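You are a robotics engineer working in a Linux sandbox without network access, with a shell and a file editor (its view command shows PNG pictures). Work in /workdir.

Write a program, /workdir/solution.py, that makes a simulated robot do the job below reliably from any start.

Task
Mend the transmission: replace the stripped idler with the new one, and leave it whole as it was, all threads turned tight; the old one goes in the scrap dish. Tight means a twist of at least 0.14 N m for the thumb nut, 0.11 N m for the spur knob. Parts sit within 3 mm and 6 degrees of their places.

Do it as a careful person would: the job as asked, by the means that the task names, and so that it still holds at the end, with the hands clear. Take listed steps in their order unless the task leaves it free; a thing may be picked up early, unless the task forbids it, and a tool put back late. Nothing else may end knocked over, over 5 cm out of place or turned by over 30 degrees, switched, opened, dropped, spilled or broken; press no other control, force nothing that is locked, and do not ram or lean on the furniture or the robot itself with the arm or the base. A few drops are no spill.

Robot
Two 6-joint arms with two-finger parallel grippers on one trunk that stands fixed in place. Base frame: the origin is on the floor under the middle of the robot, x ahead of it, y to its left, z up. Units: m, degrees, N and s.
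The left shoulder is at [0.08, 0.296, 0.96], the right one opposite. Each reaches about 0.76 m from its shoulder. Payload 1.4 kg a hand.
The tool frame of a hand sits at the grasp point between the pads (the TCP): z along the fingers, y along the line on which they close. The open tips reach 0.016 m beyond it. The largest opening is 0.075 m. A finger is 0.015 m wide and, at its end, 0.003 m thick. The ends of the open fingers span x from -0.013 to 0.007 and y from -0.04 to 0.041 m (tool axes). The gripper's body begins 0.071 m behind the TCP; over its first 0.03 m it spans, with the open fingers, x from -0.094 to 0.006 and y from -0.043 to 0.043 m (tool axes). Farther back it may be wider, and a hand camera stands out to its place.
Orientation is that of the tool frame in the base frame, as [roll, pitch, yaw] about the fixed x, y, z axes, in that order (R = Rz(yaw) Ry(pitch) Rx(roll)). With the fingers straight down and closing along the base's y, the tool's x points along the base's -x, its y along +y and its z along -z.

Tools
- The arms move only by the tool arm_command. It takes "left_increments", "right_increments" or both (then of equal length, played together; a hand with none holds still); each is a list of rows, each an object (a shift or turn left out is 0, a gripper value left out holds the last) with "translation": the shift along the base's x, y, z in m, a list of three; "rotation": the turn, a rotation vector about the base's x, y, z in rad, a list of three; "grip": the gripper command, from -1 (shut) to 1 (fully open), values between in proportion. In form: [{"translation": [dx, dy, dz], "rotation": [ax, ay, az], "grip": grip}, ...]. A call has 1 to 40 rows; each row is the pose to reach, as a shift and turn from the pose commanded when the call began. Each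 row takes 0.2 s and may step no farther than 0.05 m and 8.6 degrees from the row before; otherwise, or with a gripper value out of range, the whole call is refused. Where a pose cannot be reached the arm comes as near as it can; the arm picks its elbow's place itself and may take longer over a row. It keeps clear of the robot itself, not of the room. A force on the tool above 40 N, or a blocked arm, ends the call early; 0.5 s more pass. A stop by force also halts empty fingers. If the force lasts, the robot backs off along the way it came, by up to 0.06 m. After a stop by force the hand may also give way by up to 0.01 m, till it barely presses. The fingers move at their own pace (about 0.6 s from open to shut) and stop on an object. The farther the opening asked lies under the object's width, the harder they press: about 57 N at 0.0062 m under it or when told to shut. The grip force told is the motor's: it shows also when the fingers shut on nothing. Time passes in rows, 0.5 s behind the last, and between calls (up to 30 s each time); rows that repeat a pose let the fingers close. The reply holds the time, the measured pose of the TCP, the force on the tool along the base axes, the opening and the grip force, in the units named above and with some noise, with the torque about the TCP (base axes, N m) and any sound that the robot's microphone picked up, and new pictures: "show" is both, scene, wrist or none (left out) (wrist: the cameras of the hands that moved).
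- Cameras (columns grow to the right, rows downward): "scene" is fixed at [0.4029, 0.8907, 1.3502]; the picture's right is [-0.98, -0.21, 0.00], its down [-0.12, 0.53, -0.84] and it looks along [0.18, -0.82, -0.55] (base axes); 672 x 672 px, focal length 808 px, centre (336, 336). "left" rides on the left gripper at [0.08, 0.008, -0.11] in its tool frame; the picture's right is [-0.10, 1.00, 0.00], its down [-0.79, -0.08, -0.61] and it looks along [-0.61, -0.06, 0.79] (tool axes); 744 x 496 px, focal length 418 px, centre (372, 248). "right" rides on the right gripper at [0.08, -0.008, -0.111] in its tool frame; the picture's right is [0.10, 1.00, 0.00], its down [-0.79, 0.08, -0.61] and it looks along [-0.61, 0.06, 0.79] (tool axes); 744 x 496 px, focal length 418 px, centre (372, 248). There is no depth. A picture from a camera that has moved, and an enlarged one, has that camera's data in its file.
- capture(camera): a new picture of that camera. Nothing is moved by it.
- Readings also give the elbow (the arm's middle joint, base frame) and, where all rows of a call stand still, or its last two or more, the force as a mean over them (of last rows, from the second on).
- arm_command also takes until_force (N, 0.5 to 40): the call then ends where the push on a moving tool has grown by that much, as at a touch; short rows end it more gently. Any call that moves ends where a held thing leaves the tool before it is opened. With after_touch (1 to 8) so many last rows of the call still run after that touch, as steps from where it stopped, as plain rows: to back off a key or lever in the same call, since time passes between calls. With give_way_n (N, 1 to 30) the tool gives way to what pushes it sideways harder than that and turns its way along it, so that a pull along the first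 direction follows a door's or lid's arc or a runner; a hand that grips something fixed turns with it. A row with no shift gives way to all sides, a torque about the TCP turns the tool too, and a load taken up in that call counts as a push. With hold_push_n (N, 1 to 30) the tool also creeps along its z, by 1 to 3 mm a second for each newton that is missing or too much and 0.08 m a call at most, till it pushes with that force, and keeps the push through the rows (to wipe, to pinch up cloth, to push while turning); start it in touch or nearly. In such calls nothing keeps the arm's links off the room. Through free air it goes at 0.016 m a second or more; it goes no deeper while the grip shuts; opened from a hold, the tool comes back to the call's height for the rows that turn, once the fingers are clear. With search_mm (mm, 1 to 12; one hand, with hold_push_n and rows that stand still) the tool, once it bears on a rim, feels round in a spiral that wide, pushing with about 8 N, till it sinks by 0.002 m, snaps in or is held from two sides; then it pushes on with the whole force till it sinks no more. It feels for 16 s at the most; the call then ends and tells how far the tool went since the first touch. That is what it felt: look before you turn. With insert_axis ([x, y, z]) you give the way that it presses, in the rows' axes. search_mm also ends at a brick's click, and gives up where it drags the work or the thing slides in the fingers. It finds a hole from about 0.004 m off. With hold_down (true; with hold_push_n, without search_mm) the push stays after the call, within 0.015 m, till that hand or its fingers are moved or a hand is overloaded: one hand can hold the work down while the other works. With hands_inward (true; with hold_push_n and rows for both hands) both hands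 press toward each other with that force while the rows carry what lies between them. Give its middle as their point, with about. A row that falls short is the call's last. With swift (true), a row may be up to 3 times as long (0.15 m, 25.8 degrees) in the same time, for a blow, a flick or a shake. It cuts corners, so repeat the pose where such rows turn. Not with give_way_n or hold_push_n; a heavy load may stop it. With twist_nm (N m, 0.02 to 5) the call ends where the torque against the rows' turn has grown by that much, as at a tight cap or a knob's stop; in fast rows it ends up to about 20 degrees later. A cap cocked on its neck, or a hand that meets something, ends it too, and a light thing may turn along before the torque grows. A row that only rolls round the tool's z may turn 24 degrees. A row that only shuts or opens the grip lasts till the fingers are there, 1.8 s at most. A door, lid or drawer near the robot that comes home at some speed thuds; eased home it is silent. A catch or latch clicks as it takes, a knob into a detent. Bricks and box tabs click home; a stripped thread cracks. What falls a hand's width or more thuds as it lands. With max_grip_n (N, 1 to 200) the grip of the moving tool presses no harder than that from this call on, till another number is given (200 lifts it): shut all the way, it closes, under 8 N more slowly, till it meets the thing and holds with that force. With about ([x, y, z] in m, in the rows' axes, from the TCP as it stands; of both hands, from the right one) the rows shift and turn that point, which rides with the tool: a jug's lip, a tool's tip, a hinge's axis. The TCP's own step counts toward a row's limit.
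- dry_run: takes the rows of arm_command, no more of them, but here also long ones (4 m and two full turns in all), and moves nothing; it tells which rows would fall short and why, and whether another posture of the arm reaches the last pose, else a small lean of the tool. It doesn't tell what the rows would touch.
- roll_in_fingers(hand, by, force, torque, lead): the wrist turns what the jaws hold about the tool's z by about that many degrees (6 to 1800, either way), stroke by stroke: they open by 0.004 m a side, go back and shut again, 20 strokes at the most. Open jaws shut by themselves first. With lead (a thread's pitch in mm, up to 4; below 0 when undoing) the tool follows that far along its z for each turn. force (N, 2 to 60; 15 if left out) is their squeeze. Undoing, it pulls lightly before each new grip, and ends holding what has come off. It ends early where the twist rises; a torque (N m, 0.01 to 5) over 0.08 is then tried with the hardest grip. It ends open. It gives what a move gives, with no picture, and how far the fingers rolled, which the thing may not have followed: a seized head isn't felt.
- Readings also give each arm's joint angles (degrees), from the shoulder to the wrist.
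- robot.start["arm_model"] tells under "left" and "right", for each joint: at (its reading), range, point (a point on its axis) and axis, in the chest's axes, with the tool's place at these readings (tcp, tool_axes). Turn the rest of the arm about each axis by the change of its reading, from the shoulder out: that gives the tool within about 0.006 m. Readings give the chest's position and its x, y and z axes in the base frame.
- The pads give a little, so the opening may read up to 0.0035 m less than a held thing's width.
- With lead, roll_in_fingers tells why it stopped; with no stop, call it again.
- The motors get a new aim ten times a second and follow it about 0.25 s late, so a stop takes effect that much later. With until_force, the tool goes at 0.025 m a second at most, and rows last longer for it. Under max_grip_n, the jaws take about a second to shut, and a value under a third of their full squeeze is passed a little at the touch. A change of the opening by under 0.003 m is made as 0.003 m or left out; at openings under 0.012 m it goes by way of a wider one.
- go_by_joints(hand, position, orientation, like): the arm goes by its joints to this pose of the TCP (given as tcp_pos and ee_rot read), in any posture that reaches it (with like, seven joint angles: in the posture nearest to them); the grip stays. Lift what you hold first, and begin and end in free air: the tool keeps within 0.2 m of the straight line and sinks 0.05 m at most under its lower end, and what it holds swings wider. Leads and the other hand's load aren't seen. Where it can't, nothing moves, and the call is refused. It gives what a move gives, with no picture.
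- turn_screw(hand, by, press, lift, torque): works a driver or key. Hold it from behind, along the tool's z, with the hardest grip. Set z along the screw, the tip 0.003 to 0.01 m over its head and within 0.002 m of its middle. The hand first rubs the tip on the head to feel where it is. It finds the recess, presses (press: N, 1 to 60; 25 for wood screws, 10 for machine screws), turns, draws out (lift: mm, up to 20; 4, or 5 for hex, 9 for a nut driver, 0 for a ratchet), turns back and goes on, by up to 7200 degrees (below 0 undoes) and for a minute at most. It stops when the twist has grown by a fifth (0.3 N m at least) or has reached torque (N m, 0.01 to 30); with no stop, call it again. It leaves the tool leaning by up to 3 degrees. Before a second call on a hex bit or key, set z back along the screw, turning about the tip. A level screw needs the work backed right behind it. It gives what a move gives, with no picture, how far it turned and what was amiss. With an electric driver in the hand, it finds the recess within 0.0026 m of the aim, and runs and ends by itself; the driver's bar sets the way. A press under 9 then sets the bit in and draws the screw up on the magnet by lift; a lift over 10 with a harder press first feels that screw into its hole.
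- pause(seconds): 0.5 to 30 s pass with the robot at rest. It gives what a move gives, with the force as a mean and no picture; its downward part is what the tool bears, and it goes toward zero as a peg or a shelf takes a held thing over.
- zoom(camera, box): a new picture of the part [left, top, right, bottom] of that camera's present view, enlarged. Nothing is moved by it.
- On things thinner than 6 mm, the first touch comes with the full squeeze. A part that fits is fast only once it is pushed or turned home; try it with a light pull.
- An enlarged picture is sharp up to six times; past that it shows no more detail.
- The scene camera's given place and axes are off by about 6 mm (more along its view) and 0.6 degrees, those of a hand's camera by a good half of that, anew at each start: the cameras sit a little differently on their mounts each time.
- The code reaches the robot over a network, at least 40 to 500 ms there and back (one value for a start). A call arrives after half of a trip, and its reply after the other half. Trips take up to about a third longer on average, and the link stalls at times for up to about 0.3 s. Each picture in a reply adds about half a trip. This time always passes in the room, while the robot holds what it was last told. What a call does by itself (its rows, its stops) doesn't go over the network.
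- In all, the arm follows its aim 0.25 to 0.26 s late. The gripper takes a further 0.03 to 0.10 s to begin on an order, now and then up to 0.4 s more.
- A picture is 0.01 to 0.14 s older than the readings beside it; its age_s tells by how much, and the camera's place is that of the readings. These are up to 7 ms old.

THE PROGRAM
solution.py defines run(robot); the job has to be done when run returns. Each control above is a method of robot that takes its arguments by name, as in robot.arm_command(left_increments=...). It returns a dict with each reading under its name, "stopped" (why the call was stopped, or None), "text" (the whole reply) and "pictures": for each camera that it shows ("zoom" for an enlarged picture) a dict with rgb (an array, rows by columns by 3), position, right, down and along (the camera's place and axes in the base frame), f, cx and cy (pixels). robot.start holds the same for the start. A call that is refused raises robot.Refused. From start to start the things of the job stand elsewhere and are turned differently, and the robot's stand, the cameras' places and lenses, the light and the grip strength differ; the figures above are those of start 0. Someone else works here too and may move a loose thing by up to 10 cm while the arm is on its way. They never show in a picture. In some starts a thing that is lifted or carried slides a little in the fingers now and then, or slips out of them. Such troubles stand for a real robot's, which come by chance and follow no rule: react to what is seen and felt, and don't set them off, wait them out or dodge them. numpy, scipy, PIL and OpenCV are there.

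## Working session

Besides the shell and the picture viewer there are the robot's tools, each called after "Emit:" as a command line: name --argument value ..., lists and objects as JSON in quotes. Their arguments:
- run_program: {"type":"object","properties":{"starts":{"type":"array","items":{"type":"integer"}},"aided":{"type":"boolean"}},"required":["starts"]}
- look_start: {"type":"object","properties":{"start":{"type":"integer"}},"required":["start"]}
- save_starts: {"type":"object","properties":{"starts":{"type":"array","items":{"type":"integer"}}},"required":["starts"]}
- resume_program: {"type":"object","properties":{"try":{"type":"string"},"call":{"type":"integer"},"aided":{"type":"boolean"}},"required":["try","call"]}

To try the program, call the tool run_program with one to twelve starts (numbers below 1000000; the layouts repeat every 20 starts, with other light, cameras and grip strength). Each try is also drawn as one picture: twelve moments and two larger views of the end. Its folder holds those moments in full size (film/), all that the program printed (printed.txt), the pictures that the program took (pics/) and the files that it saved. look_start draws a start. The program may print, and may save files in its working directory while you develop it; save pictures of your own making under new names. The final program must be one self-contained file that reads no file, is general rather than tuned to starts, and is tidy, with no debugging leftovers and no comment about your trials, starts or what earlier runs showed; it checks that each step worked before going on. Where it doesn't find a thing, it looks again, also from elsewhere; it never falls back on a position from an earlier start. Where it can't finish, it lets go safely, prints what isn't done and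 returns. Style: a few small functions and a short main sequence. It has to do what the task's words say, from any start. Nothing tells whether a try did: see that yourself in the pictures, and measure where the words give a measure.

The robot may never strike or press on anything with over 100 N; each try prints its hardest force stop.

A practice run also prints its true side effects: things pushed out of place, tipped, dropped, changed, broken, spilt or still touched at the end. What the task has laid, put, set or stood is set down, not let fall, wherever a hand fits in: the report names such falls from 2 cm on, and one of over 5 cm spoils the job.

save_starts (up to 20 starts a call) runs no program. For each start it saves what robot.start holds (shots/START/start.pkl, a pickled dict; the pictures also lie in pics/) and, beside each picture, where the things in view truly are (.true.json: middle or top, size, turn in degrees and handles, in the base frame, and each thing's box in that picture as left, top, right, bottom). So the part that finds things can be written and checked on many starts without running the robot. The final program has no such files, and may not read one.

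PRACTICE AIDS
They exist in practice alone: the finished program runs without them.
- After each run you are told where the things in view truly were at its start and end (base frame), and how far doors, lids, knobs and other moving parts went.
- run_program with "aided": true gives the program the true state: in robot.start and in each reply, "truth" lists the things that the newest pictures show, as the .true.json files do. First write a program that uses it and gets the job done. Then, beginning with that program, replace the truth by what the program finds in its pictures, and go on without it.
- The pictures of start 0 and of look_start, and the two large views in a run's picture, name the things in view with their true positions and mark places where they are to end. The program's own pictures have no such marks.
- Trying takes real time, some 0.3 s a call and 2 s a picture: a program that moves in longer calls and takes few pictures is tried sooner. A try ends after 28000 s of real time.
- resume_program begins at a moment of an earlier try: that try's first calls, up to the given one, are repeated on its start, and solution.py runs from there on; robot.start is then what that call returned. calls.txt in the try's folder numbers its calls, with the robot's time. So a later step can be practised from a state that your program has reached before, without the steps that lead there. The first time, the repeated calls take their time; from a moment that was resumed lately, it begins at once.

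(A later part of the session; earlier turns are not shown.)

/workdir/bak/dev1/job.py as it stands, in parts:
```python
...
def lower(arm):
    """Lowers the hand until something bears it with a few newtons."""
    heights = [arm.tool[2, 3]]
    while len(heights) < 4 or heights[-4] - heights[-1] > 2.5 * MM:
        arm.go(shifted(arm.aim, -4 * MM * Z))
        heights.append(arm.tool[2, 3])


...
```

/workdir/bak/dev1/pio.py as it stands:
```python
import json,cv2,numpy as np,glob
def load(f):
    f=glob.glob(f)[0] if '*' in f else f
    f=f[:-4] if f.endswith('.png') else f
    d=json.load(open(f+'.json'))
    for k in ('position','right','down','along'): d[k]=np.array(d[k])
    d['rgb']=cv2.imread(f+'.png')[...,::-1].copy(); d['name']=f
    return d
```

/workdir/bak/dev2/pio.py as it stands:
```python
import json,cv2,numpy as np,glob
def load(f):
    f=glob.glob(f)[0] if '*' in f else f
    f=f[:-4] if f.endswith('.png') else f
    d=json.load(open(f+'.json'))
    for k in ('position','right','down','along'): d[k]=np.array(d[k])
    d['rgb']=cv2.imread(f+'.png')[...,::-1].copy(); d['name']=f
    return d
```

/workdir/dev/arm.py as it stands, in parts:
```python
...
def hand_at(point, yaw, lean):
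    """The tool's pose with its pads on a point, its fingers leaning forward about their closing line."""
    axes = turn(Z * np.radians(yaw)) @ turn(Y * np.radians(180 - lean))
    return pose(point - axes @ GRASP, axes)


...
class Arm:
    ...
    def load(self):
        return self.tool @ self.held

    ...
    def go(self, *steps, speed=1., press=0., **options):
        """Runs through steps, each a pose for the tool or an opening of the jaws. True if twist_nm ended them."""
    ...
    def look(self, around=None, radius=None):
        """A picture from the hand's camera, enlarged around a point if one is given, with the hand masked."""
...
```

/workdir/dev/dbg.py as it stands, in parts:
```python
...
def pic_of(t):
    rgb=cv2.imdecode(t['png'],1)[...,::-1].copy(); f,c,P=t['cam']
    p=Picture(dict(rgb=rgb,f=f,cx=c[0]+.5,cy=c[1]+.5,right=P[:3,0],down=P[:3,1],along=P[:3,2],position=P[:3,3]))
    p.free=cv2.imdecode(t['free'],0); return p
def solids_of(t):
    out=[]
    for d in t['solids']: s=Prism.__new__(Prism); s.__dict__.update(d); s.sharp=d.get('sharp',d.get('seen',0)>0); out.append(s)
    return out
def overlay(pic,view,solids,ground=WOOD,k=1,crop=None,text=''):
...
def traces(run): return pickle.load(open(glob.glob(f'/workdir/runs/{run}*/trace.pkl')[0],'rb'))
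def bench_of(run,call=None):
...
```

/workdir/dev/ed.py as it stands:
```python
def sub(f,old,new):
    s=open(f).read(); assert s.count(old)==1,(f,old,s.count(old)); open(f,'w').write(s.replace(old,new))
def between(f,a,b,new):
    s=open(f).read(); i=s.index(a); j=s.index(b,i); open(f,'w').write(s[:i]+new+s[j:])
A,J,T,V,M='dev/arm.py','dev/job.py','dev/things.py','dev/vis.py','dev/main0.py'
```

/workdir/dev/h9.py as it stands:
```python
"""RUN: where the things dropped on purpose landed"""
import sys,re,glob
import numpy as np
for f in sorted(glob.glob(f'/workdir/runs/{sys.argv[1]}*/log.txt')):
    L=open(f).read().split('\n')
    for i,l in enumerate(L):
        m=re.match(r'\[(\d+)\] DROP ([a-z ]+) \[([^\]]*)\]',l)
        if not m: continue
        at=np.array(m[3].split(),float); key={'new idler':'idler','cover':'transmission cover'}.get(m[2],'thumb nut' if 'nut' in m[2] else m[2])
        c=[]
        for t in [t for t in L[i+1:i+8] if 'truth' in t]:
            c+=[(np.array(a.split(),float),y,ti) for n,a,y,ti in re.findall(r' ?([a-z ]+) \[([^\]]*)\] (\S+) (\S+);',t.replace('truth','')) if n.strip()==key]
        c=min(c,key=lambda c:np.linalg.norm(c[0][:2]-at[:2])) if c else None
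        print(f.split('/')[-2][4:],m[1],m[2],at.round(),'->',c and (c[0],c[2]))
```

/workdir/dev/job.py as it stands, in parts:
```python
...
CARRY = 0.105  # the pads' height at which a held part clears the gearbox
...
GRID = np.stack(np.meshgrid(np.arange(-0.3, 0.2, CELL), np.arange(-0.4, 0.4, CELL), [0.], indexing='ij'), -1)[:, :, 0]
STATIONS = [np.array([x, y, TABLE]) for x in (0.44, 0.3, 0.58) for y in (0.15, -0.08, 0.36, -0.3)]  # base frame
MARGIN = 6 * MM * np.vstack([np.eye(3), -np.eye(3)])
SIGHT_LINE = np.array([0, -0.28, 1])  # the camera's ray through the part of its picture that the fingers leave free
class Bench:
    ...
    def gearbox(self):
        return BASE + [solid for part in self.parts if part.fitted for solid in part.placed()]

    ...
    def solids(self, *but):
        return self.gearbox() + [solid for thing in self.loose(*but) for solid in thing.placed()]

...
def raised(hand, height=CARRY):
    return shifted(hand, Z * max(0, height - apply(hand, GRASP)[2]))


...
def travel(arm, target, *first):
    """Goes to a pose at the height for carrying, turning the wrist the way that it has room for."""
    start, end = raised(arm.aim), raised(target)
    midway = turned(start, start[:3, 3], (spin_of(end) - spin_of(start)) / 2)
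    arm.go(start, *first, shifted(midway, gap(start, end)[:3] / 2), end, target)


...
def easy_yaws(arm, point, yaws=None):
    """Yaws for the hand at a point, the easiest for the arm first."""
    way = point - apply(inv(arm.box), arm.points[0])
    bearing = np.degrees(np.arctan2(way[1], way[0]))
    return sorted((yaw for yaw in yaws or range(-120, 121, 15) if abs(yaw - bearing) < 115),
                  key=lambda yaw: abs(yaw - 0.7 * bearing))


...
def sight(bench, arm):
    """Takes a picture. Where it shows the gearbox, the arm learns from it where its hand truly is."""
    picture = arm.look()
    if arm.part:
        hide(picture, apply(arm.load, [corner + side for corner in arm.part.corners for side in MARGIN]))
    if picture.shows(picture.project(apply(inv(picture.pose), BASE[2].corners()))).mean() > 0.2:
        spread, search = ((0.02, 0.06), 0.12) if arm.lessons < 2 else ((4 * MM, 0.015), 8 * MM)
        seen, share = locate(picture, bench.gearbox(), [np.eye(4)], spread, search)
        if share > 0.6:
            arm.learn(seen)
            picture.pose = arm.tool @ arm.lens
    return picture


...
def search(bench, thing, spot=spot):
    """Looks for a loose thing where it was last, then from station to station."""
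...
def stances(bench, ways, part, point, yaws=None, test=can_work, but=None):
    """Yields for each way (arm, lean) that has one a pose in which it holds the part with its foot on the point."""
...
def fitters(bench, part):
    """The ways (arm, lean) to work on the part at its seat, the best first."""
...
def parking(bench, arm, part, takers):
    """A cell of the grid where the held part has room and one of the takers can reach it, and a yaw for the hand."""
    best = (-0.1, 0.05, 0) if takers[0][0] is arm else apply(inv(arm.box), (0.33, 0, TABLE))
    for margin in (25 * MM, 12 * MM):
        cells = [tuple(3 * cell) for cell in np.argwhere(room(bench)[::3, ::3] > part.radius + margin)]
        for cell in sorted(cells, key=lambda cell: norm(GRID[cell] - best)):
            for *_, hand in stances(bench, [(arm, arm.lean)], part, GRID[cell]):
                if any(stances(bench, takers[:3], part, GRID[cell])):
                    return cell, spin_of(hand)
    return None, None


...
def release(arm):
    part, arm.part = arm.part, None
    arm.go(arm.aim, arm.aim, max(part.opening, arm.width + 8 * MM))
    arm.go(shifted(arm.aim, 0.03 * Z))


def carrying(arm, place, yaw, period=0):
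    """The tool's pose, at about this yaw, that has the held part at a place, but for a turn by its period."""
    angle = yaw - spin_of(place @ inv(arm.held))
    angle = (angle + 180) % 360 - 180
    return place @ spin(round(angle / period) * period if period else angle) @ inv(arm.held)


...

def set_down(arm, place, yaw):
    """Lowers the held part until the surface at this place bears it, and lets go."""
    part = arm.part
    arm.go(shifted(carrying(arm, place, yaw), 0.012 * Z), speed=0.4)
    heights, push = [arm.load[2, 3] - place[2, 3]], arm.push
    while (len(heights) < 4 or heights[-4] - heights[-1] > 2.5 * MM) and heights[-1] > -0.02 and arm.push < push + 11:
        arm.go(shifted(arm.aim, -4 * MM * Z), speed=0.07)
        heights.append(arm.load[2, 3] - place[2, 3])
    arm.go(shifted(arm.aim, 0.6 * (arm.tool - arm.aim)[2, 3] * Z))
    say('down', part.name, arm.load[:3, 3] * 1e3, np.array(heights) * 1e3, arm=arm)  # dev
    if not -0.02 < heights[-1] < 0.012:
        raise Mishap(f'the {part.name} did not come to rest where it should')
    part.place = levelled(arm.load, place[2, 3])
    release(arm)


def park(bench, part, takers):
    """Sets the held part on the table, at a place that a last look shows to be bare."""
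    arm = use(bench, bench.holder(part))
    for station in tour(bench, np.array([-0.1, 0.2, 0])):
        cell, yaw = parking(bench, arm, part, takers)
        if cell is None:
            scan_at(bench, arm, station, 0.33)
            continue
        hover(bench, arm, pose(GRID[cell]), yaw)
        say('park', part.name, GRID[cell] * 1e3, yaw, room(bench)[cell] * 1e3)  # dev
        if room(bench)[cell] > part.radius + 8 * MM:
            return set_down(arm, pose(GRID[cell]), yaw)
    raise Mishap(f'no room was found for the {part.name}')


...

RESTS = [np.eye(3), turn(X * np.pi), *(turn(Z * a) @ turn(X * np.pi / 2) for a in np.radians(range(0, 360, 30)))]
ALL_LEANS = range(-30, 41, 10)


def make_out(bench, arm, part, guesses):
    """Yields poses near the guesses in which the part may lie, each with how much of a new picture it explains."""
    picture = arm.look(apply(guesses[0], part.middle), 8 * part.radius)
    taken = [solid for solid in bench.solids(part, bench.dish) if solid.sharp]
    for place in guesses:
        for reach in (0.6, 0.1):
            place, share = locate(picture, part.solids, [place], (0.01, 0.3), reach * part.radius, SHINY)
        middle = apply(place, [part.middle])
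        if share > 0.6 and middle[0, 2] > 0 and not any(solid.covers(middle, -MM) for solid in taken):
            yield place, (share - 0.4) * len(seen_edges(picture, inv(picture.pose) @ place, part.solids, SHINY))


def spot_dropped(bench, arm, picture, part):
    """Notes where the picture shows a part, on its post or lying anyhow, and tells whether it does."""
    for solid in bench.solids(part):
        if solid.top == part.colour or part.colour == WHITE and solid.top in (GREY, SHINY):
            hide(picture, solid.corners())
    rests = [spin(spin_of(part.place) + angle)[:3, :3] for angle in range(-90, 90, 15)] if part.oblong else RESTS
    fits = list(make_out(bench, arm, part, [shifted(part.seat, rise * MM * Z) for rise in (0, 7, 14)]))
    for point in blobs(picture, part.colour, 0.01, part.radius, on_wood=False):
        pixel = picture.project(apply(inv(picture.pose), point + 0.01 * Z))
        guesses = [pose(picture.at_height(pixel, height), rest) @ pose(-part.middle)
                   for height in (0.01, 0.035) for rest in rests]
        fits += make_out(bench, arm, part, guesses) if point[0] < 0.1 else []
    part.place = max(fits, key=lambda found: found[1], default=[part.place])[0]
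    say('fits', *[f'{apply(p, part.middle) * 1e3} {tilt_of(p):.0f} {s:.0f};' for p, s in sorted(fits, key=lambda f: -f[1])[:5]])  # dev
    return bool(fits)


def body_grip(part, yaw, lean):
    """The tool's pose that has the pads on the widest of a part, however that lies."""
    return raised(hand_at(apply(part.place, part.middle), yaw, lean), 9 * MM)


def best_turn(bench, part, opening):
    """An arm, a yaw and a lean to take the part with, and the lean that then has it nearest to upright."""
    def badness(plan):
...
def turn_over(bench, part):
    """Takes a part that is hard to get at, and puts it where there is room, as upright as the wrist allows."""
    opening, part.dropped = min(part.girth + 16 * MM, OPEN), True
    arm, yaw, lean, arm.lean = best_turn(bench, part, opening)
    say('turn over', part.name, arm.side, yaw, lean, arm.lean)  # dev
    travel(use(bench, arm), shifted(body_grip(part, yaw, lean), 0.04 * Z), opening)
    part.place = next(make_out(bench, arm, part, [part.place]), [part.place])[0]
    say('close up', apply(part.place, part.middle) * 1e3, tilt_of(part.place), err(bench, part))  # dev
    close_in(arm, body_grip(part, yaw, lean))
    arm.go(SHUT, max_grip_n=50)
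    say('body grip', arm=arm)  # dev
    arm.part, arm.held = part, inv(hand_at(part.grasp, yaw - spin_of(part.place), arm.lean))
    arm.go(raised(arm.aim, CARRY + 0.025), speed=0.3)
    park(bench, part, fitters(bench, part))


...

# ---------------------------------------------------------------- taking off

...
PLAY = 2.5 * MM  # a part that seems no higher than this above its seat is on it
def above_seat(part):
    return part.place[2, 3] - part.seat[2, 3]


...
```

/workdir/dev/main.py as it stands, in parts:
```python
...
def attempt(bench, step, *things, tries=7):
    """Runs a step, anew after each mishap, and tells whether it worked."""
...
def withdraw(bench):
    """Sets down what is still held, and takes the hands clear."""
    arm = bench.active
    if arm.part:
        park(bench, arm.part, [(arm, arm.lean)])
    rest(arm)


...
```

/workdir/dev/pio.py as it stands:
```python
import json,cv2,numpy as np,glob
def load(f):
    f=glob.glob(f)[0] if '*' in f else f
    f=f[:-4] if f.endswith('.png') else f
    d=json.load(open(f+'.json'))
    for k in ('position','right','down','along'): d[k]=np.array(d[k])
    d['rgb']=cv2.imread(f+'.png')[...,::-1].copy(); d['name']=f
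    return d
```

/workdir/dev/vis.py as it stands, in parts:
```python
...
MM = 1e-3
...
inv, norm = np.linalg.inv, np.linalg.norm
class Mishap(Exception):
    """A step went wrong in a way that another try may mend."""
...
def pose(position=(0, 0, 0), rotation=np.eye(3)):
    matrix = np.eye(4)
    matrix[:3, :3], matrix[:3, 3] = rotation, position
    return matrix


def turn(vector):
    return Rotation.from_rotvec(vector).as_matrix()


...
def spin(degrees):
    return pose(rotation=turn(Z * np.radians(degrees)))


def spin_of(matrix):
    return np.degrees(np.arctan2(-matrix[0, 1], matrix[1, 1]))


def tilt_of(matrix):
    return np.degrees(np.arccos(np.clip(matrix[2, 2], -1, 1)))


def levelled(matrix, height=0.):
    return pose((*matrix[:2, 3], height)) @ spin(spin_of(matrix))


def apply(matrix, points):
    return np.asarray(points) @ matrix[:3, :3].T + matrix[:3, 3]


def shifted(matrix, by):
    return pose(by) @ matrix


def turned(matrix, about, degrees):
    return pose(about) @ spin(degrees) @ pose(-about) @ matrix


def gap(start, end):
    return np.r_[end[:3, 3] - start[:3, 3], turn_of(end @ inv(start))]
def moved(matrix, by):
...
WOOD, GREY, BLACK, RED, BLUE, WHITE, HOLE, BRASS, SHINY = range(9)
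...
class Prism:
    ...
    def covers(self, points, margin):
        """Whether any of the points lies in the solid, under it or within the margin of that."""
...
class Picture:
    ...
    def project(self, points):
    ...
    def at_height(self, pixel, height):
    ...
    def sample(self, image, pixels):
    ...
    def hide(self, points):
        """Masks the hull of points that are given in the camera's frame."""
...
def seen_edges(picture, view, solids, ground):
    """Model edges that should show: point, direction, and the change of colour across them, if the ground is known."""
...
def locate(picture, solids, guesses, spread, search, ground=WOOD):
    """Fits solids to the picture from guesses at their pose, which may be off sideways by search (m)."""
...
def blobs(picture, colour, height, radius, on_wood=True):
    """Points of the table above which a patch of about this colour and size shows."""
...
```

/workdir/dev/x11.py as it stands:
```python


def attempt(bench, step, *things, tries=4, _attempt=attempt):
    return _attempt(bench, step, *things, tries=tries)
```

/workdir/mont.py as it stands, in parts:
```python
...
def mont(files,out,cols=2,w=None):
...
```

```bash
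cd /workdir; python3 dev/h9.py 036; grep -l "not in the fingers" runs/0[12]*/log.txt runs/030*/log.txt runs/03[1-5]*/log.txt runs/0*/printed.txt 2>/dev/null | sort -u | tr '\n' ' '; ls runs/037_start65/pics | sed -n '1,3p'; ls runs/037_start65/pics | grep -E "png" | awk -F_ '$1>=670 && $1<=700' | tr '\n' ' '; cat dev/dbg.py dev/h11.py dev/h12.py
```

```text
start60 140 spur knob [-106.   48.   47.] -> (array([-109.,   51.,    7.]), '0')
start60 408 cover [-10.  22.  90.] -> (array([-64.,  20.,  21.]), '14')
start61 109 spur gear [-97. 102.  90.] -> (array([-97., 101.,   7.]), '0')
start61 196 left thumb nut [-0. 71. 82.] -> (array([ 0., 70., 59.]), '0')
start61 361 stripped idler [ -44. -204.   86.] -> (array([ -44., -206.,    9.]), '0')
start61 408 new idler [-90. -39.  84.] -> (array([-91., -41.,   9.]), '0')
start61 424 new idler [-94. -36.  35.] -> (array([-95., -38.,   9.]), '0')
start61 443 new idler [-96. -34.  60.] -> (array([-98., -36.,   9.]), '0')
start62 95 spur knob [-106.   48.   30.] -> (array([-114.,   51.,    7.]), '0')
start62 111 spur knob [-116.   52.   22.] -> (array([-117.,   52.,    7.]), '0')
start62 235 left thumb nut [-89.  95.   6.] -> (array([-89.,  95.,   8.]), '0')
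start62 360 cover [-73. 142.  89.] -> (array([-80., 126.,  15.]), '5')
start63 202 left thumb nut [-117.   96.   16.] -> (array([-116.,   94.,    7.]), '0')
start63 220 left thumb nut [-119.   95.   49.] -> (array([-116.,   82.,   10.]), '90')
start64 116 spur gear [-104.  111.   72.] -> (array([-104.,  110.,    7.]), '0')
start64 294 right thumb nut [-67. -31.  91.] -> (array([-91.,  -1.,   7.]), '180')
start64 338 cover [-14.  96.  90.] -> (array([ 0.,  0., 35.]), '0')
start65 95 spur knob [-104.   50.    6.] -> (array([-104.,   51.,    7.]), '0')
start65 123 spur gear [-2. 31. 61.] -> (array([ 0., 30., 56.]), '0')
start65 140 spur gear [-84.  -2.  89.] -> (array([-75.,  10.,   7.]), '0')
start65 161 spur gear [-114.   93.   90.] -> (array([-112.,   92.,    7.]), '0')
start66 302 right thumb nut [-149.   36.   82.] -> (array([-73.,  15.,  10.]), '90')
start67 87 spur knob [-105.   51.   92.] -> (array([-107.,   56.,    7.]), '0')
start67 110 spur knob [-113.   60.   38.] -> (array([-113.,   59.,    7.]), '0')
start67 125 spur knob [-117.   62.   76.] -> (array([-131.,   67.,   12.]), '90')
start68 193 left thumb nut [-91.  96.  22.] -> (array([-92.,  96.,   7.]), '0')
start68 287 right thumb nut [-151.   36.   82.] -> (array([-152.,   36.,    7.]), '0')
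start68 377 new idler [-56. -77.  88.] -> (array([-133.,  -78.,    9.]), '0')
start68 398 new idler [-18.  -1.  88.] -> (array([-121.,   26.,    9.]), '0')
start69 95 spur knob [-16.  32.  95.] -> (array([-973.,  874., -728.]), '90')
start70 106 spur knob [-25.  39.  94.] -> (array([-56.,  36.,  10.]), '152')
start71 104 spur knob [-101.   50.   92.] -> (array([-98.,  62.,  12.]), '90')
runs/037_start61/printed.txt 000_left.json
000_left.png
000_right.json
673_left.png 674_zoom.png 679_left.png 690_left.png 694_left.png 695_zoom.png 697_zoom.png import sys,pickle,types,json,glob
sys.path.insert(0,'/workdir'); sys.path.insert(0,'/workdir/dev')
from mont import mont
from pio import load
def trace(*a,**k): pass
for _f in ('vis','things','arm','job'):
    try: exec(open(f'/workdir/dev/{_f}.py').read())
    except FileNotFoundError: pass
np.set_printoptions(precision=2,suppress=True,linewidth=200)
def pic_of(t):
    rgb=cv2.imdecode(t['png'],1)[...,::-1].copy(); f,c,P=t['cam']
    p=Picture(dict(rgb=rgb,f=f,cx=c[0]+.5,cy=c[1]+.5,right=P[:3,0],down=P[:3,1],along=P[:3,2],position=P[:3,3]))
    p.free=cv2.imdecode(t['free'],0); return p
def solids_of(t):
    out=[]
    for d in t['solids']: s=Prism.__new__(Prism); s.__dict__.update(d); s.sharp=d.get('sharp',d.get('seen',0)>0); out.append(s)
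    return out
def overlay(pic,view,solids,ground=WOOD,k=1,crop=None,text=''):
    im=cv2.resize(pic.rgb[...,::-1],None,fx=k,fy=k,interpolation=cv2.INTER_CUBIC)
    im=(255*(im/255.)**0.7).astype(np.uint8)
    m=cv2.resize(pic.free,None,fx=k,fy=k)==0; im[m]=im[m]*0.7
    e=seen_edges(pic,view,solids,ground)
    if len(e):
        at,n,off,w=match(pic,view,e,3)
        for a,o,ww in zip(at,off,w):
            cv2.circle(im,tuple(np.round(((a+.5)*k-.5)*16).astype(int)),16,(0,255,0) if ww>.3 and abs(o)<1.5 else (255,0,255),-1,cv2.LINE_AA,4)
    if crop is not None: im=im[crop[1]*k:crop[3]*k,crop[0]*k:crop[2]*k].copy()
    cv2.putText(im,text,(5,22),0,.7,(0,255,255),2)
    return im
def traces(run): return pickle.load(open(glob.glob(f'/workdir/runs/{run}*/trace.pkl')[0],'rb'))
def bench_of(run,call=None):
    marks=traces(run)[2]; R=pickle.loads([m for m in marks if call in (None,m[1])][-1][3])
    b=Bench.__new__(Bench); b.parts,b.dish=make_parts(),Dish('scrap dish'); things=[*b.parts,b.dish]
    for t,d in zip(things,R['things']): vars(t).update(d)
    b.arms=[]
    for d in R['arms']:
        a=Arm.__new__(Arm); vars(a).update(d); a.part=None if d['part'] is None else things[d['part']]; b.arms.append(a)
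    b.left,b.right=b.arms; b.bare=R['bare']; b.active=b.arms[R['active']]
    return b
if __name__=='__main__':
    TR=traces(sys.argv[1])[0]
    ids=[int(a) for a in sys.argv[2:]]
    mont([overlay(pic_of(TR[i]),TR[i]['view'],solids_of(TR[i]),TR[i]['ground'],text=f"#{i} {TR[i]['share']:.2f}") for i in ids],'/tmp/m1.png',min(3,len(ids)) if len(ids)!=4 else 2,744 if len(ids)<=4 else 620)
import sys; sys.path.insert(0,'/workdir/dev')
from dbg import *
import time
RESTS = [np.eye(3), turn(X*np.pi), *(turn(Z*a) @ turn(X*np.pi/2) for a in np.radians(range(0,360,30)))]
parts={p.name:p for p in make_parts()}
def rescale(t,k):
    rgb=cv2.imdecode(t['png'],1)[...,::-1].copy(); f,c,P=t['cam']
    rgb=cv2.resize(rgb,None,fx=k,fy=k,interpolation=cv2.INTER_AREA if k<1 else cv2.INTER_CUBIC)
    p=Picture(dict(rgb=rgb,f=f*k,cx=(c[0]+.5)*k,cy=(c[1]+.5)*k,right=P[:3,0],down=P[:3,1],along=P[:3,2],position=P[:3,3]))
    p.free=cv2.resize(cv2.imdecode(t['free'],0),rgb.shape[1::-1],interpolation=cv2.INTER_NEAREST); return p
def tilt(p): return np.degrees(np.arccos(p[2,2]))
if __name__=='__main__':
  ims=[]
  for r,i,n,c in (('63',35,'left thumb nut',(-116,82,10)),('66',34,'left thumb nut',(-73,15,10)),('64',39,'left thumb nut',(-91,-1,7)),('64',40,'left thumb nut',(-91,-1,7)),('71',26,'spur knob',(-98,62,12)),('71',15,'spur knob',(-98,62,12)),('71',32,'spur knob',(-98,62,12)),('63',35,'spur knob',(-104,51,7)),('68',None,'left thumb nut',(-92,96,7))):
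    TR=traces('036_start'+r)[0]; part=parts[n]; point=np.array(c)*MM+np.array([2,-2,0])*MM
    t=TR[i] if i else [t for t in TR if t['call']>193 and t['cam'][0]>600][0]
    d=norm(t['cam'][2][:3,3]-point)
    for px in (float(sys.argv[1]),):
        p=rescale(t,px/(t['cam'][0]*part.radius/d)); t0=time.time()
        fits=[]
        for R in RESTS:
            g=pose(point,R)@pose(-Z*part.height/2)
            a,s=locate(p,part.solids,[g],(0.01,0.3),0.6*part.radius,SHINY)
            a,s=locate(p,part.solids,[a],(0.01,0.3),0.1*part.radius,SHINY)
            fits.append((s,a))
        fits.sort(key=lambda f:-f[0]); a=fits[0][1]
        other=[f for f in fits if f[1][:3,2]@a[:3,2]<0.8][0]
        print(r,i,n,f'{fits[0][0]:.2f} tilt {tilt(a):.0f} err',(apply(a,Z*part.height/2)/MM-c).round(1),f'next {other[0]:.2f} tilt {tilt(other[1]):.0f}',round(time.time()-t0,1))
        im=overlay(p,inv(p.pose)@a,part.solids,SHINY,k=4); u,v=(p.project(apply(inv(p.pose),point))*4).astype(int); h=int(px*8); ims.append(cv2.resize(im[max(v-h,0):v+h,max(u-h,0):u+h],(400,400)))
  mont(ims,'/tmp/m1.png',5,300)
from h11 import *
D=[]
for r,i,n,c,T in (('63',35,'left thumb nut',(-116,82,10),90),('66',34,'left thumb nut',(-73,15,10),90),('64',39,'left thumb nut',(-91,-1,7),180),('64',40,'left thumb nut',(-91,-1,7),180),('68',None,'left thumb nut',(-92,96,7),0),('71',26,'spur knob',(-98,62,12),90),('71',15,'spur knob',(-98,62,12),90),('71',32,'spur knob',(-98,62,12),90),('63',35,'spur knob',(-104,51,7),0)):
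    TR=traces('036_start'+r)[0]; part=parts[n]; point=np.array(c)*MM+np.array([2,-2,0])*MM
    t=TR[i] if i else [t for t in TR if t['call']>193 and t['cam'][0]>600][0]
    D.append((t,part,point,T))
def trial(px,nut,base=0.4):
    out=[]
    for t,part,point,T in D:
        solids=nut if 'nut' in part.name else part.solids
        p=rescale(t,px/(t['cam'][0]*part.radius/norm(t['cam'][2][:3,3]-point))); fits=[]
        for R in RESTS:
            a,s=locate(p,solids,[pose(point,R)@pose(-Z*part.height/2)],(0.01,0.3),0.6*part.radius,SHINY)
            a,s=locate(p,solids,[a],(0.01,0.3),0.1*part.radius,SHINY)
            fits.append(((s-base)*len(seen_edges(p,inv(p.pose)@a,solids,SHINY)),s,a))
        fits.sort(key=lambda f:-f[0]); a=fits[0][2]; other=[f for f in fits if f[2][:3,2]@a[:3,2]<0.8][0]
        out.append(f"{'' if abs(tilt(a)-T)<15 else 'X'}{fits[0][1]:.2f} {other[0]/fits[0][0]:.2f}")
    return ' | '.join(out)
for px in (30,45):
  for r,z,h in ((7,4.3,3.25),(6.6,2.8,3.25),(6.6,4.3,3.25),(6.6,3.3,3.6),(6.2,3.3,3.25)):
    print(px,r,z,h,trial(px,[disc(0,0,9.3,4.3,14.9,WHITE),disc(0,0,r,0,z,WOOD),mark(0,0,h,-0.1),mark(0,0,3.25,15)]))
```

View /workdir/runs/037_start65/pics/690_left.png

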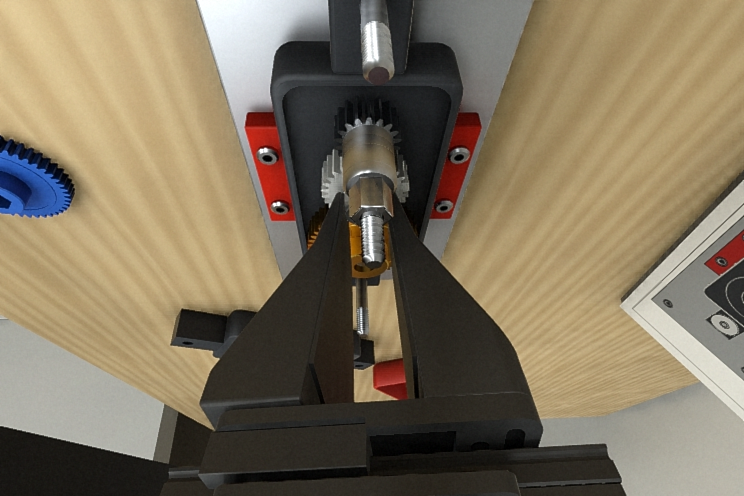

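```bash
cd /workdir; sed -n 368,392p runs/037_start65/log.txt | cut -c1-420; ls runs/037_start65/pics | wc -l; ls runs/037_start65/pics | grep -E "^(68|69)" | tr '\n' ' '
```

```text
[677] grip left thumb nut | l t1221 pads [-129.9   96.    11.6] lag [ 0.9 -0.   0.9] 0.0 F [ 0.4 -0.3  0.4] Tz 0.01 w 18.5 sq 49.8
[678] == holding left thumb nut
[679] DROP left thumb nut [-27.5  76.   94.9]
[680] text: heard: thud
   truth thumb nut [-29.  75.  15.] -2.0 0; thumb nut [-109.   97.    7.] -139.0 0;
Trouble: drop
[681] MISHAP drop | l t1226 pads [-25.8  74.9 102.7] lag [ 0.7 -0.3 -2.3] -0.1 F [ 1.8  0.4 -0.4] Tz 0.01 w 0.0 sq 38.6
   truth top gear [ 0. 30. 40.] -91.0 0; idler [ 0.  7. 31.] 168.0 0; transmission cover [ 0. -1. 35.] -90.0 0; spur gear [-146.  -17.    7.] -43.0 0; thumb nut [-29.  75.  15.] -2.0 0; thumb nut [-109.   97.    7.] -139.0 0; spur knob [-129.   59.    7.] -125.0 0; stripped idler [  84. -333.   13.] -111.0 0; leaflet [258.  62. 133.] -81.0 0; scrap dish [  80. -334.   12.] -63.0 0;
[686] == recovered
[688] #117 n21 f418 share 1.00 d [1.4 1.4 0.7] [ 0.  -0.1  0.3]
[689] #118 n4 f992 share 0.16 d [0.4 5.  0.3] [ 5.7  4.1 -0.8]
[690] #119 n4 f792 share 0.30 d [-2.  -1.1 -0.2] [ 2.4 -2.3  0.2]
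[691] #120 n4 f817 share 0.91 d [-1.5 -0.3 -1.4] [-1.2  1.7 -0.8]
[691] fits [-107.7   96.9    8.5] 2 34; [-113.    96.2   20.6] 8 26;
[691] found left thumb nut [-108.    96.7   -1.1] -0.3 1.9 err [ 1.2 -0.2 -0.6] yaw -139.0 tilt 0
[691] pick left thumb nut left 20 -0.0
[693] #121 n2 f1526 share 0.98 d [-2.   1.1  0.5] [-0.1  0.1  0. ]
[693] seen left thumb nut [-2.1  1.   0.5 -0.1  0.1  0. ] err [-1.   0.8  1. ] yaw -139.0 tilt 0
[698] grip left thumb nut | l t1245 pads [-110.6   97.5   10.8] lag [0.4 0.5 1.5] 0.2 F [ 0.6 -1.3  1.5] Tz -0.01 w 18.5 sq 50.3
[699] == holding left thumb nut
[701] #122 n21 f418 share 0.94 d [ 0.7  0.2 -0.9] [-0.1 -0.  -0.1]
[702] #123 n2 f1790 share 1.00 d [-0.5  0.1  0.3] [-0.3  0.1  0.1]
[702] in hand left thumb nut [-0.5  0.1  0.3 -0.3  0.1  0.1] err [-0.3  0.   0.8] yaw -153.0 tilt 0
[704] #124 n21 f418 share 0.93 d [-0.4 -0.   0.4] [-0.2  0.  -0.2]
[706] == over left thumb nut
772
690_left.json 690_left.png 694_left.json 694_left.png 695_zoom.json 695_zoom.png 697_zoom.json 697_zoom.png 
```

```bash
cd /workdir; python3 dev/dbg.py 037_start65 117 119 120 118
```

```text
(no output)
```

View /tmp/m1.png

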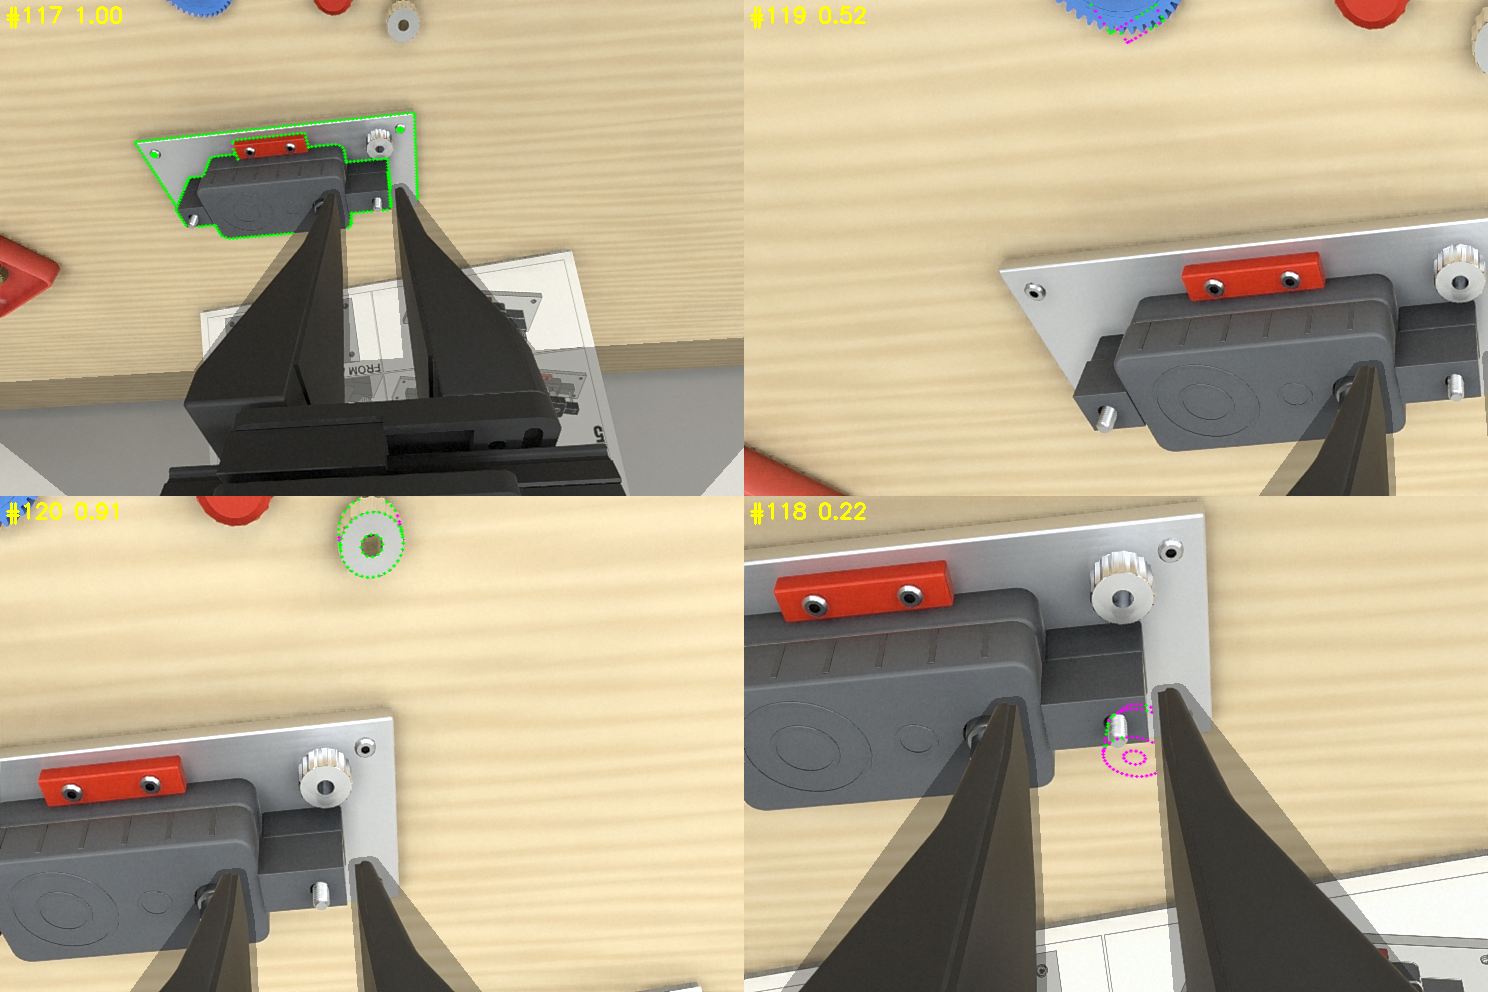

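```bash
cd /workdir; cp -r dev bak/dev4; cat > /tmp/e.py <<'E'
import sys; sys.path.insert(0,'dev')
from ed import *
sub(J,"""    midway = turned(start, start[:3, 3], (spin_of(end) - spin_of(start)) / 2)
    arm.go(start, *first, shifted(midway, gap(start, end)[:3] / 2), end, target)
""","""    near, far = (turned(one, one[:3, 3], (spin_of(other) - spin_of(one)) / 2) for one, other in ((start, end), (end, start)))
    arm.go(start, *first, moved(near, gap(near, far) / 2), end, target)
""")
sub(J,"""        hide(picture, apply(arm.load, [corner + side for corner in arm.part.corners for side in MARGIN]))
""","""        margin = AROUND * (18 if arm.part.dropped else 6) * MM
        hide(picture, apply(arm.load, [corner + side for corner in arm.part.corners for side in margin]))
""")
sub(J,"MARGIN = 6 * MM * np.vstack([np.eye(3), -np.eye(3)])","AROUND = np.vstack([np.eye(3), -np.eye(3)])")
sub(J,"""    for margin in (25 * MM, 12 * MM):
""","""    backward = part.oblong and arm.held[1, 0] < 0  # then it is turned far, to be taken from its other end next
    for margin in (25 * MM, 12 * MM):
""")
sub(J,"""            for *_, hand in stances(bench, [(arm, arm.lean)], part, GRID[cell]):
""","""            yaws = easy_yaws(arm, GRID[cell])[::-1] if backward else None
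            for *_, hand in stances(bench, [(arm, arm.lean)], part, GRID[cell], yaws):
""")
between(J,"def set_down(","def park(",'''def lower(arm, place, yaw):
    """Lowers the held part toward a place until it is borne, and tells whether that was about there."""
    arm.go(shifted(carrying(arm, place, yaw), 0.012 * Z), speed=0.4)
    heights, push = [arm.load[2, 3] - place[2, 3]], arm.push
    while (len(heights) < 4 or heights[-4] - heights[-1] > 2.5 * MM) and heights[-1] > -0.02 and arm.push < push + 11:
        arm.go(shifted(arm.aim, -4 * MM * Z), speed=0.07)
        heights.append(arm.load[2, 3] - place[2, 3])
    arm.go(shifted(arm.aim, 0.6 * (arm.tool - arm.aim)[2, 3] * Z))
    say('down', arm.part.name, arm.load[:3, 3] * 1e3, np.array(heights) * 1e3, arm=arm)  # dev
    return -0.02 < heights[-1] < 0.012


def set_down(arm, place, yaw):
    if not lower(arm, place, yaw):
        raise Mishap(f'the {arm.part.name} did not come to rest where it should')
    arm.part.place = levelled(arm.load, place[2, 3])
    release(arm)


''')
between(J,"RESTS = [","def body_grip(",'''RESTS = [np.eye(3), turn(X * np.pi), *(turn(Z * a) @ turn(X * np.pi / 2) for a in np.radians(range(0, 360, 30)))]
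PERCHES = np.array([(x, y, 8 if x else 35) for x in (-32, 0, 32) for y in range(-80, 81, 40)]) * MM  # on the gearbox
ALL_LEANS = range(-30, 41, 10)


def rested(solids, eye, part, place):
    """The pose, near this one along the line of sight, in which the part rests on something. Else None."""
    def is_free(place):
        corners = apply(place, part.corners)
        return corners[:, 2].min() > 0 and not any(solid.covers(corners, -MM) for solid in solids)
    ray, doubt = apply(place, part.middle) - eye, max(0.2 * MM / part.radius, 5 * MM)
    places = [shifted(place, ray * rise / ray[2]) for rise in np.arange(-doubt, doubt, MM)]
    resting = [upper for under, upper in zip(places, places[1:]) if is_free(upper) and not is_free(under)]
    perched = part.oblong and norm(place[:2, 3]) < 0.1 and place[2, 3] > 0
    return min(resting, key=lambda other: norm(other - place), default=place if perched else None)


def make_out(bench, arm, part, guesses):
    """Yields poses near the guesses in which the part may lie, each with how much of a new picture it explains."""
    picture = arm.look(apply(guesses[0], part.middle), 8 * part.radius)
    for place in guesses:
        for reach in (0.6, 0.1):
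            place, share = locate(picture, part.solids, [place], (0.01, 0.3), reach * part.radius, SHINY)
        if share > 0.6 and (at_rest := rested(bench.solids(part, bench.dish), picture.pose[:3, 3], part, place)) is not None:
            yield at_rest, (share - 0.4) * len(seen_edges(picture, inv(picture.pose) @ place, part.solids, SHINY))


def hints(bench, picture, part):
    """Yields points above which a dropped part may show: by its shape on the gearbox, elsewhere by its colour."""
    for perch in [] if part.oblong else PERCHES:
        place, share = locate(picture, part.solids, [pose(perch)], (0.01, 0.05), 0.022, SHINY)
        if share > 0.6:
            yield apply(place, part.middle)
    for solid in bench.solids(part):
        if solid.top == part.colour or part.colour == WHITE and solid.top in (GREY, SHINY):
            hide(picture, solid.corners())
    yield from (point + 0.01 * Z for point in blobs(picture, part.colour, 0.01, part.radius, on_wood=False) if point[0] < 0.1)


def spot_dropped(bench, arm, picture, part):
    """Notes where the picture shows a part, on its post or lying anyhow, and tells whether it does."""
    def pixels(points):
        return picture.project(apply(inv(picture.pose), points))

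    def merit(found):
        inner = pixels(apply(found[0], [(part.corners + part.middle) / 2]))
        tinted = np.mean(picture.sample(colours, inner) == part.colour) > 0.3
        return found[1] * tinted * (1 + 0.25 * found[0][:3, 2] @ part.place[:3, 2])
    colours = picture.colours().astype(np.uint8)
    rests = [spin(spin_of(part.place) + angle)[:3, :3] for angle in range(-90, 90, 15)] if part.oblong else RESTS
    fits = list(make_out(bench, arm, part, [shifted(part.seat, rise * MM * Z) for rise in (0, 7, 14)]))
    for point in hints(bench, picture, part):
        fits += make_out(bench, arm, part, [pose(picture.at_height(pixels(point), height), rest) @ pose(-part.middle)
                                            for height in (0.012, 0.04) for rest in rests])
    say('fits', *[f'{apply(f[0], part.middle) * 1e3} {tilt_of(f[0]):.0f} {f[1]:.0f} {merit(f):.0f};' for f in sorted(fits, key=lambda f: -f[1])[:5]])  # dev
    fits = [found for found in fits if merit(found)]
    part.place = max(fits, key=merit, default=[part.place])[0]
    return bool(fits)


''')
between(J,"    arm.part, arm.held = part, inv(hand_at(part.grasp","# ---------------------------------------------------------------- taking off",'''    hand = body_grip(part, yaw, arm.lean)
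    lying = hand @ inv(arm.tool) @ part.place
    foot = levelled(lying @ pose(part.middle), apply(lying, part.corners)[:, 2].min())
    arm.part, arm.held = part, inv(hand) @ foot
    arm.go(raised(arm.aim, CARRY + 0.025), speed=0.3)
    park(bench, part, fitters(bench, part))
    part.place = part.place @ inv(foot) @ lying


def rescue(bench, part):
    """Finds a dropped part, and turns it over unless it stands on its post or on the table."""
    search(bench, part, spot_dropped)
    if tilt_of(part.place) < 12 and norm(gap(part.seat, part.place)[:2]) < 5 * MM:
        part.place, part.fitted, part.dropped = shifted(part.seat, Z * max(above_seat(part), 2 * PLAY)), True, False
    elif apply(part.place, part.solids[0].corners())[:, 2].max() < part.solids[0].high + 4 * MM and tilt_of(part.place) < 12:
        part.place, part.dropped = levelled(part.place), False
    elif isinstance(part, Spur) and tilt_of(part.place) > 120:
        raise Mishap(f'the {part.name} lies upside down, and is too flat to be turned over')
    else:
        turn_over(bench, part)


''')
sub('dev/main.py',"""    if arm.part:
        park(bench, arm.part, [(arm, arm.lean)])
""","""    if arm.part and not attempt(bench, park, arm.part, [(arm, arm.lean)], tries=2):
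        lower(arm, levelled(arm.load), spin_of(arm.aim))
        release(arm)
""")
E
python3 /tmp/e.py
cat > dev/h13.py <<'E'
import sys; sys.path.insert(0,'/workdir/dev')
from dbg import *
import re,time
def say(*a,**k): pass
for run,call,name in (('037_start65',686,'left thumb nut'),('037_start60',488,'new idler'),('037_start64',408,'new idler'),('037_start61',91,'spur knob'),('037_start60',338,'right thumb nut'),('037_start60',146,'spur gear')):
    TR,log,marks=traces(run)
    call=[m[1] for m in marks if m[1]>=call-3][0]
    b=bench_of(run,call); part=[p for p in b.parts if p.name==name][0]
    for i,t in [(i,t) for i,t in enumerate(TR) if t['call']>call and len(t['solids'])>15][:3]:
        p=pic_of(t); p.pose=inv(t['view']); t0=time.time(); out=[]
        for perch in PERCHES:
            place,share=locate(p,part.solids,[pose(perch)],(0.01,0.05),0.022,SHINY)
            if share>0.45: out.append(f"{(apply(place,part.middle)*1e3).round()} {share:.2f}")
        print(run,name,i,round(time.time()-t0,1),*out)
E
python3 dev/h13.py
```

```text
037_start65 left thumb nut 117 0.2 [-36.  12.  11.] 0.53 [-40.  20.  18.] 0.48 [-30.  75.  19.] 0.92 [ -1. -75.  40.] 0.48 [ 27. -88.  18.] 0.50 [31. 61. 16.] 0.52
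037_start65 left thumb nut 122 0.3 [-42.  23.  24.] 0.57 [ -1. -78.  40.] 0.50 [33.  6. 13.] 0.51 [29. 65.  8.] 0.52
037_start65 left thumb nut 124 0.3 [-30.  75.  19.] 0.91 [36.  4. 18.] 0.51 [28. 65. 18.] 0.51
037_start60 new idler 71 0.3
037_start60 new idler 79 0.3
037_start60 new idler 87 0.2
037_start64 new idler 55 0.3
037_start64 new idler 63 0.4
037_start64 new idler 74 0.4
037_start61 spur knob 16 0.3 [  3. -75.  39.] 0.54 [25. 69.  9.] 0.46
037_start61 spur knob 18 0.3 [  2. -75.  39.] 0.50 [ 25. -95.  23.] 0.46 [39. 15. 14.] 0.52 [22. 65. 10.] 0.59
037_start61 spur knob 20 0.1 [-37.  -4.  12.] 0.57 [-5. -7. 43.] 0.56 [-1. 71. 43.] 0.70 [27. 65. 13.] 0.62
037_start60 right thumb nut 38 0.2 [-32. -24.  15.] 0.59 [-32.  12.  17.] 0.57 [-45.  90.  10.] 0.53 [  0. -61.  53.] 0.61 [ 6. 38. 51.] 0.50 [ 31. -88.  20.] 0.68 [36. 41. 24.] 0.48
037_start60 right thumb nut 45 0.2 [-35.  13.  13.] 0.47 [ 7. 32. 63.] 0.48 [ 4. 79. 50.] 0.47 [39. 36. 33.] 0.51 [39. 83. 31.] 0.53
037_start60 right thumb nut 46 0.3
037_start60 spur gear 24 0.3 [-29. -58.   6.] 0.50 [-29. -27.   9.] 0.49 [-29.  -0.  15.] 0.59 [ 31. -92.  16.] 0.65 [44. 40. 26.] 0.46 [38. 57. 21.] 0.50
037_start60 spur gear 27 0.5
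037_start60 spur gear 29 0.5 [ 28. -83.  12.] 0.61
```

```bash
cd /workdir; python3 - <<'E'
import sys; sys.path.insert(0,'/workdir/dev')
from dbg import *
ims=[]
for run,i in (('037_start61',16),('037_start61',18),('037_start60',71),('037_start64',55)):
    t=traces(run)[0][i]; ims.append(overlay(pic_of(t),t['view'],solids_of(t),t['ground'],text=f"{run} {i}"))
mont(ims,'/tmp/m1.png',2,744)
E
```

```text
(no output)
```

View /tmp/m1.png

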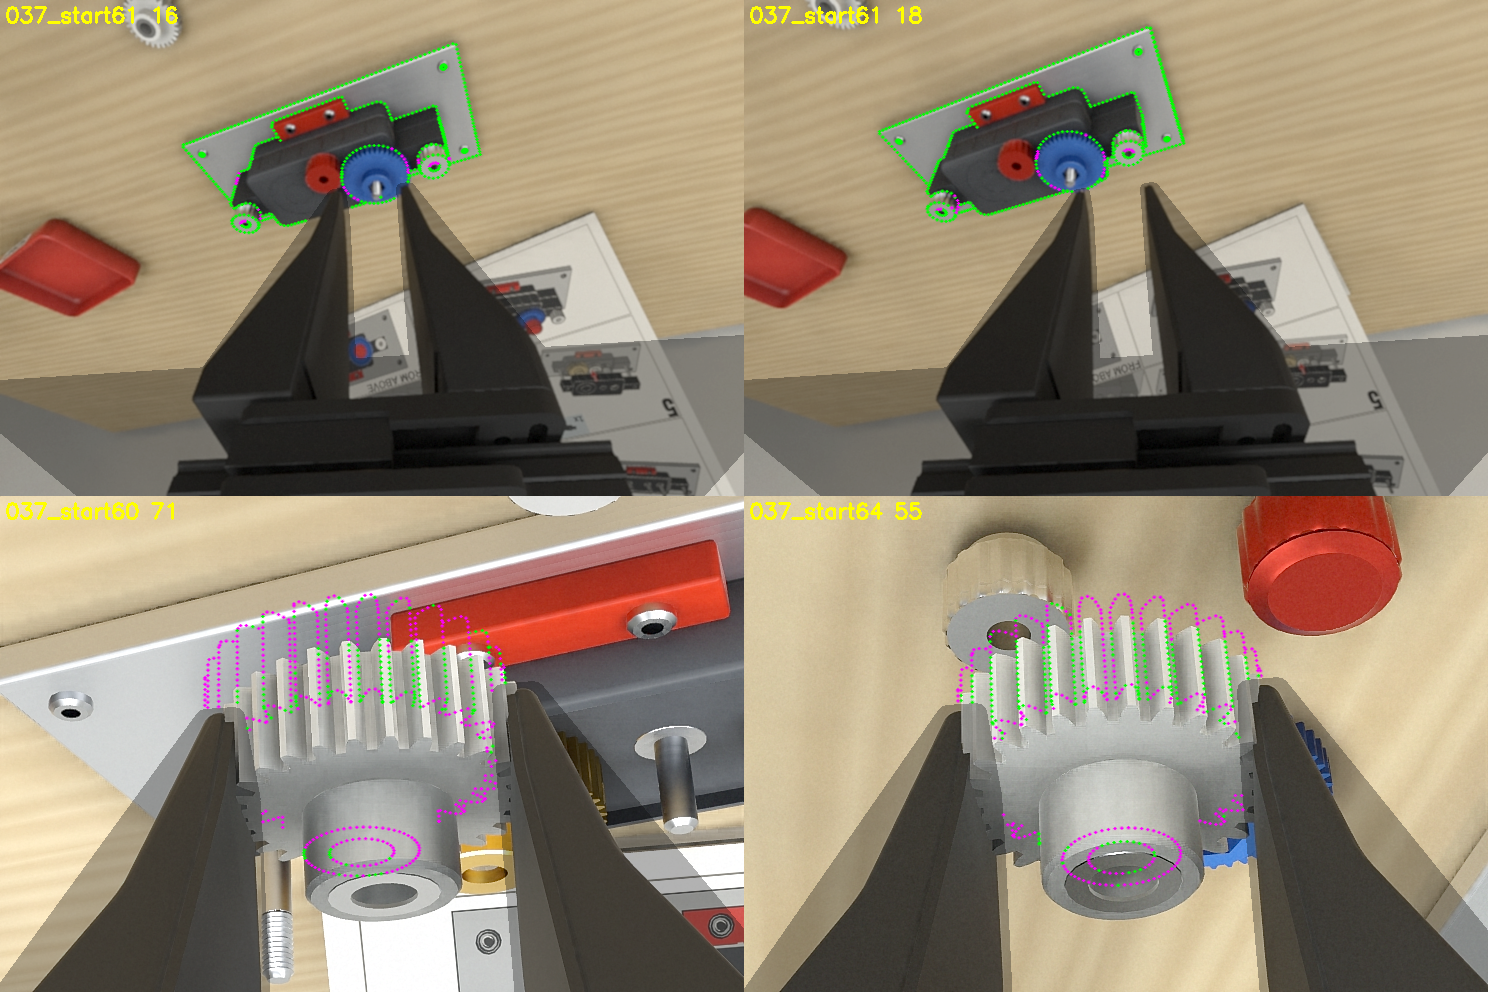

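```bash
cd /workdir; cat > /tmp/e.py <<'E'
import sys; sys.path.insert(0,'dev')
from ed import *
sub(J,"for y in range(-80, 81, 40)])","for y in range(-90, 91, 36)])")
between(J,"def hints(","def spot_dropped(",'''def hints(bench, picture, part):
    """Yields points at which a dropped part may show: by its shape on the gearbox, elsewhere by its colour."""
    if part.oblong:
        yield apply(part.seat, part.middle)
    for perch in [] if part.oblong else PERCHES:
        guesses = [pose(perch, rest) @ pose(-part.middle) for rest in RESTS[:2]]
        place, share = locate(picture, part.solids, guesses, (0.01, 0.05), 0.022, SHINY)
        if share > 0.65:
            yield apply(place, part.middle)
    for solid in bench.gearbox() if part.colour in (WHITE, BLACK) else []:
        hide(picture, solid.corners())
    yield from (point + 0.01 * Z for point in blobs(picture, part.colour, 0.01, part.radius, False) if point[0] < 0.1)


''')
sub(J,"(x, y, 8 if x else 35)","(x, y, 15 if x else 42)")
E
python3 /tmp/e.py; python3 mk.py main.py,drop.py,x11.py
```

```text
(no output)
```

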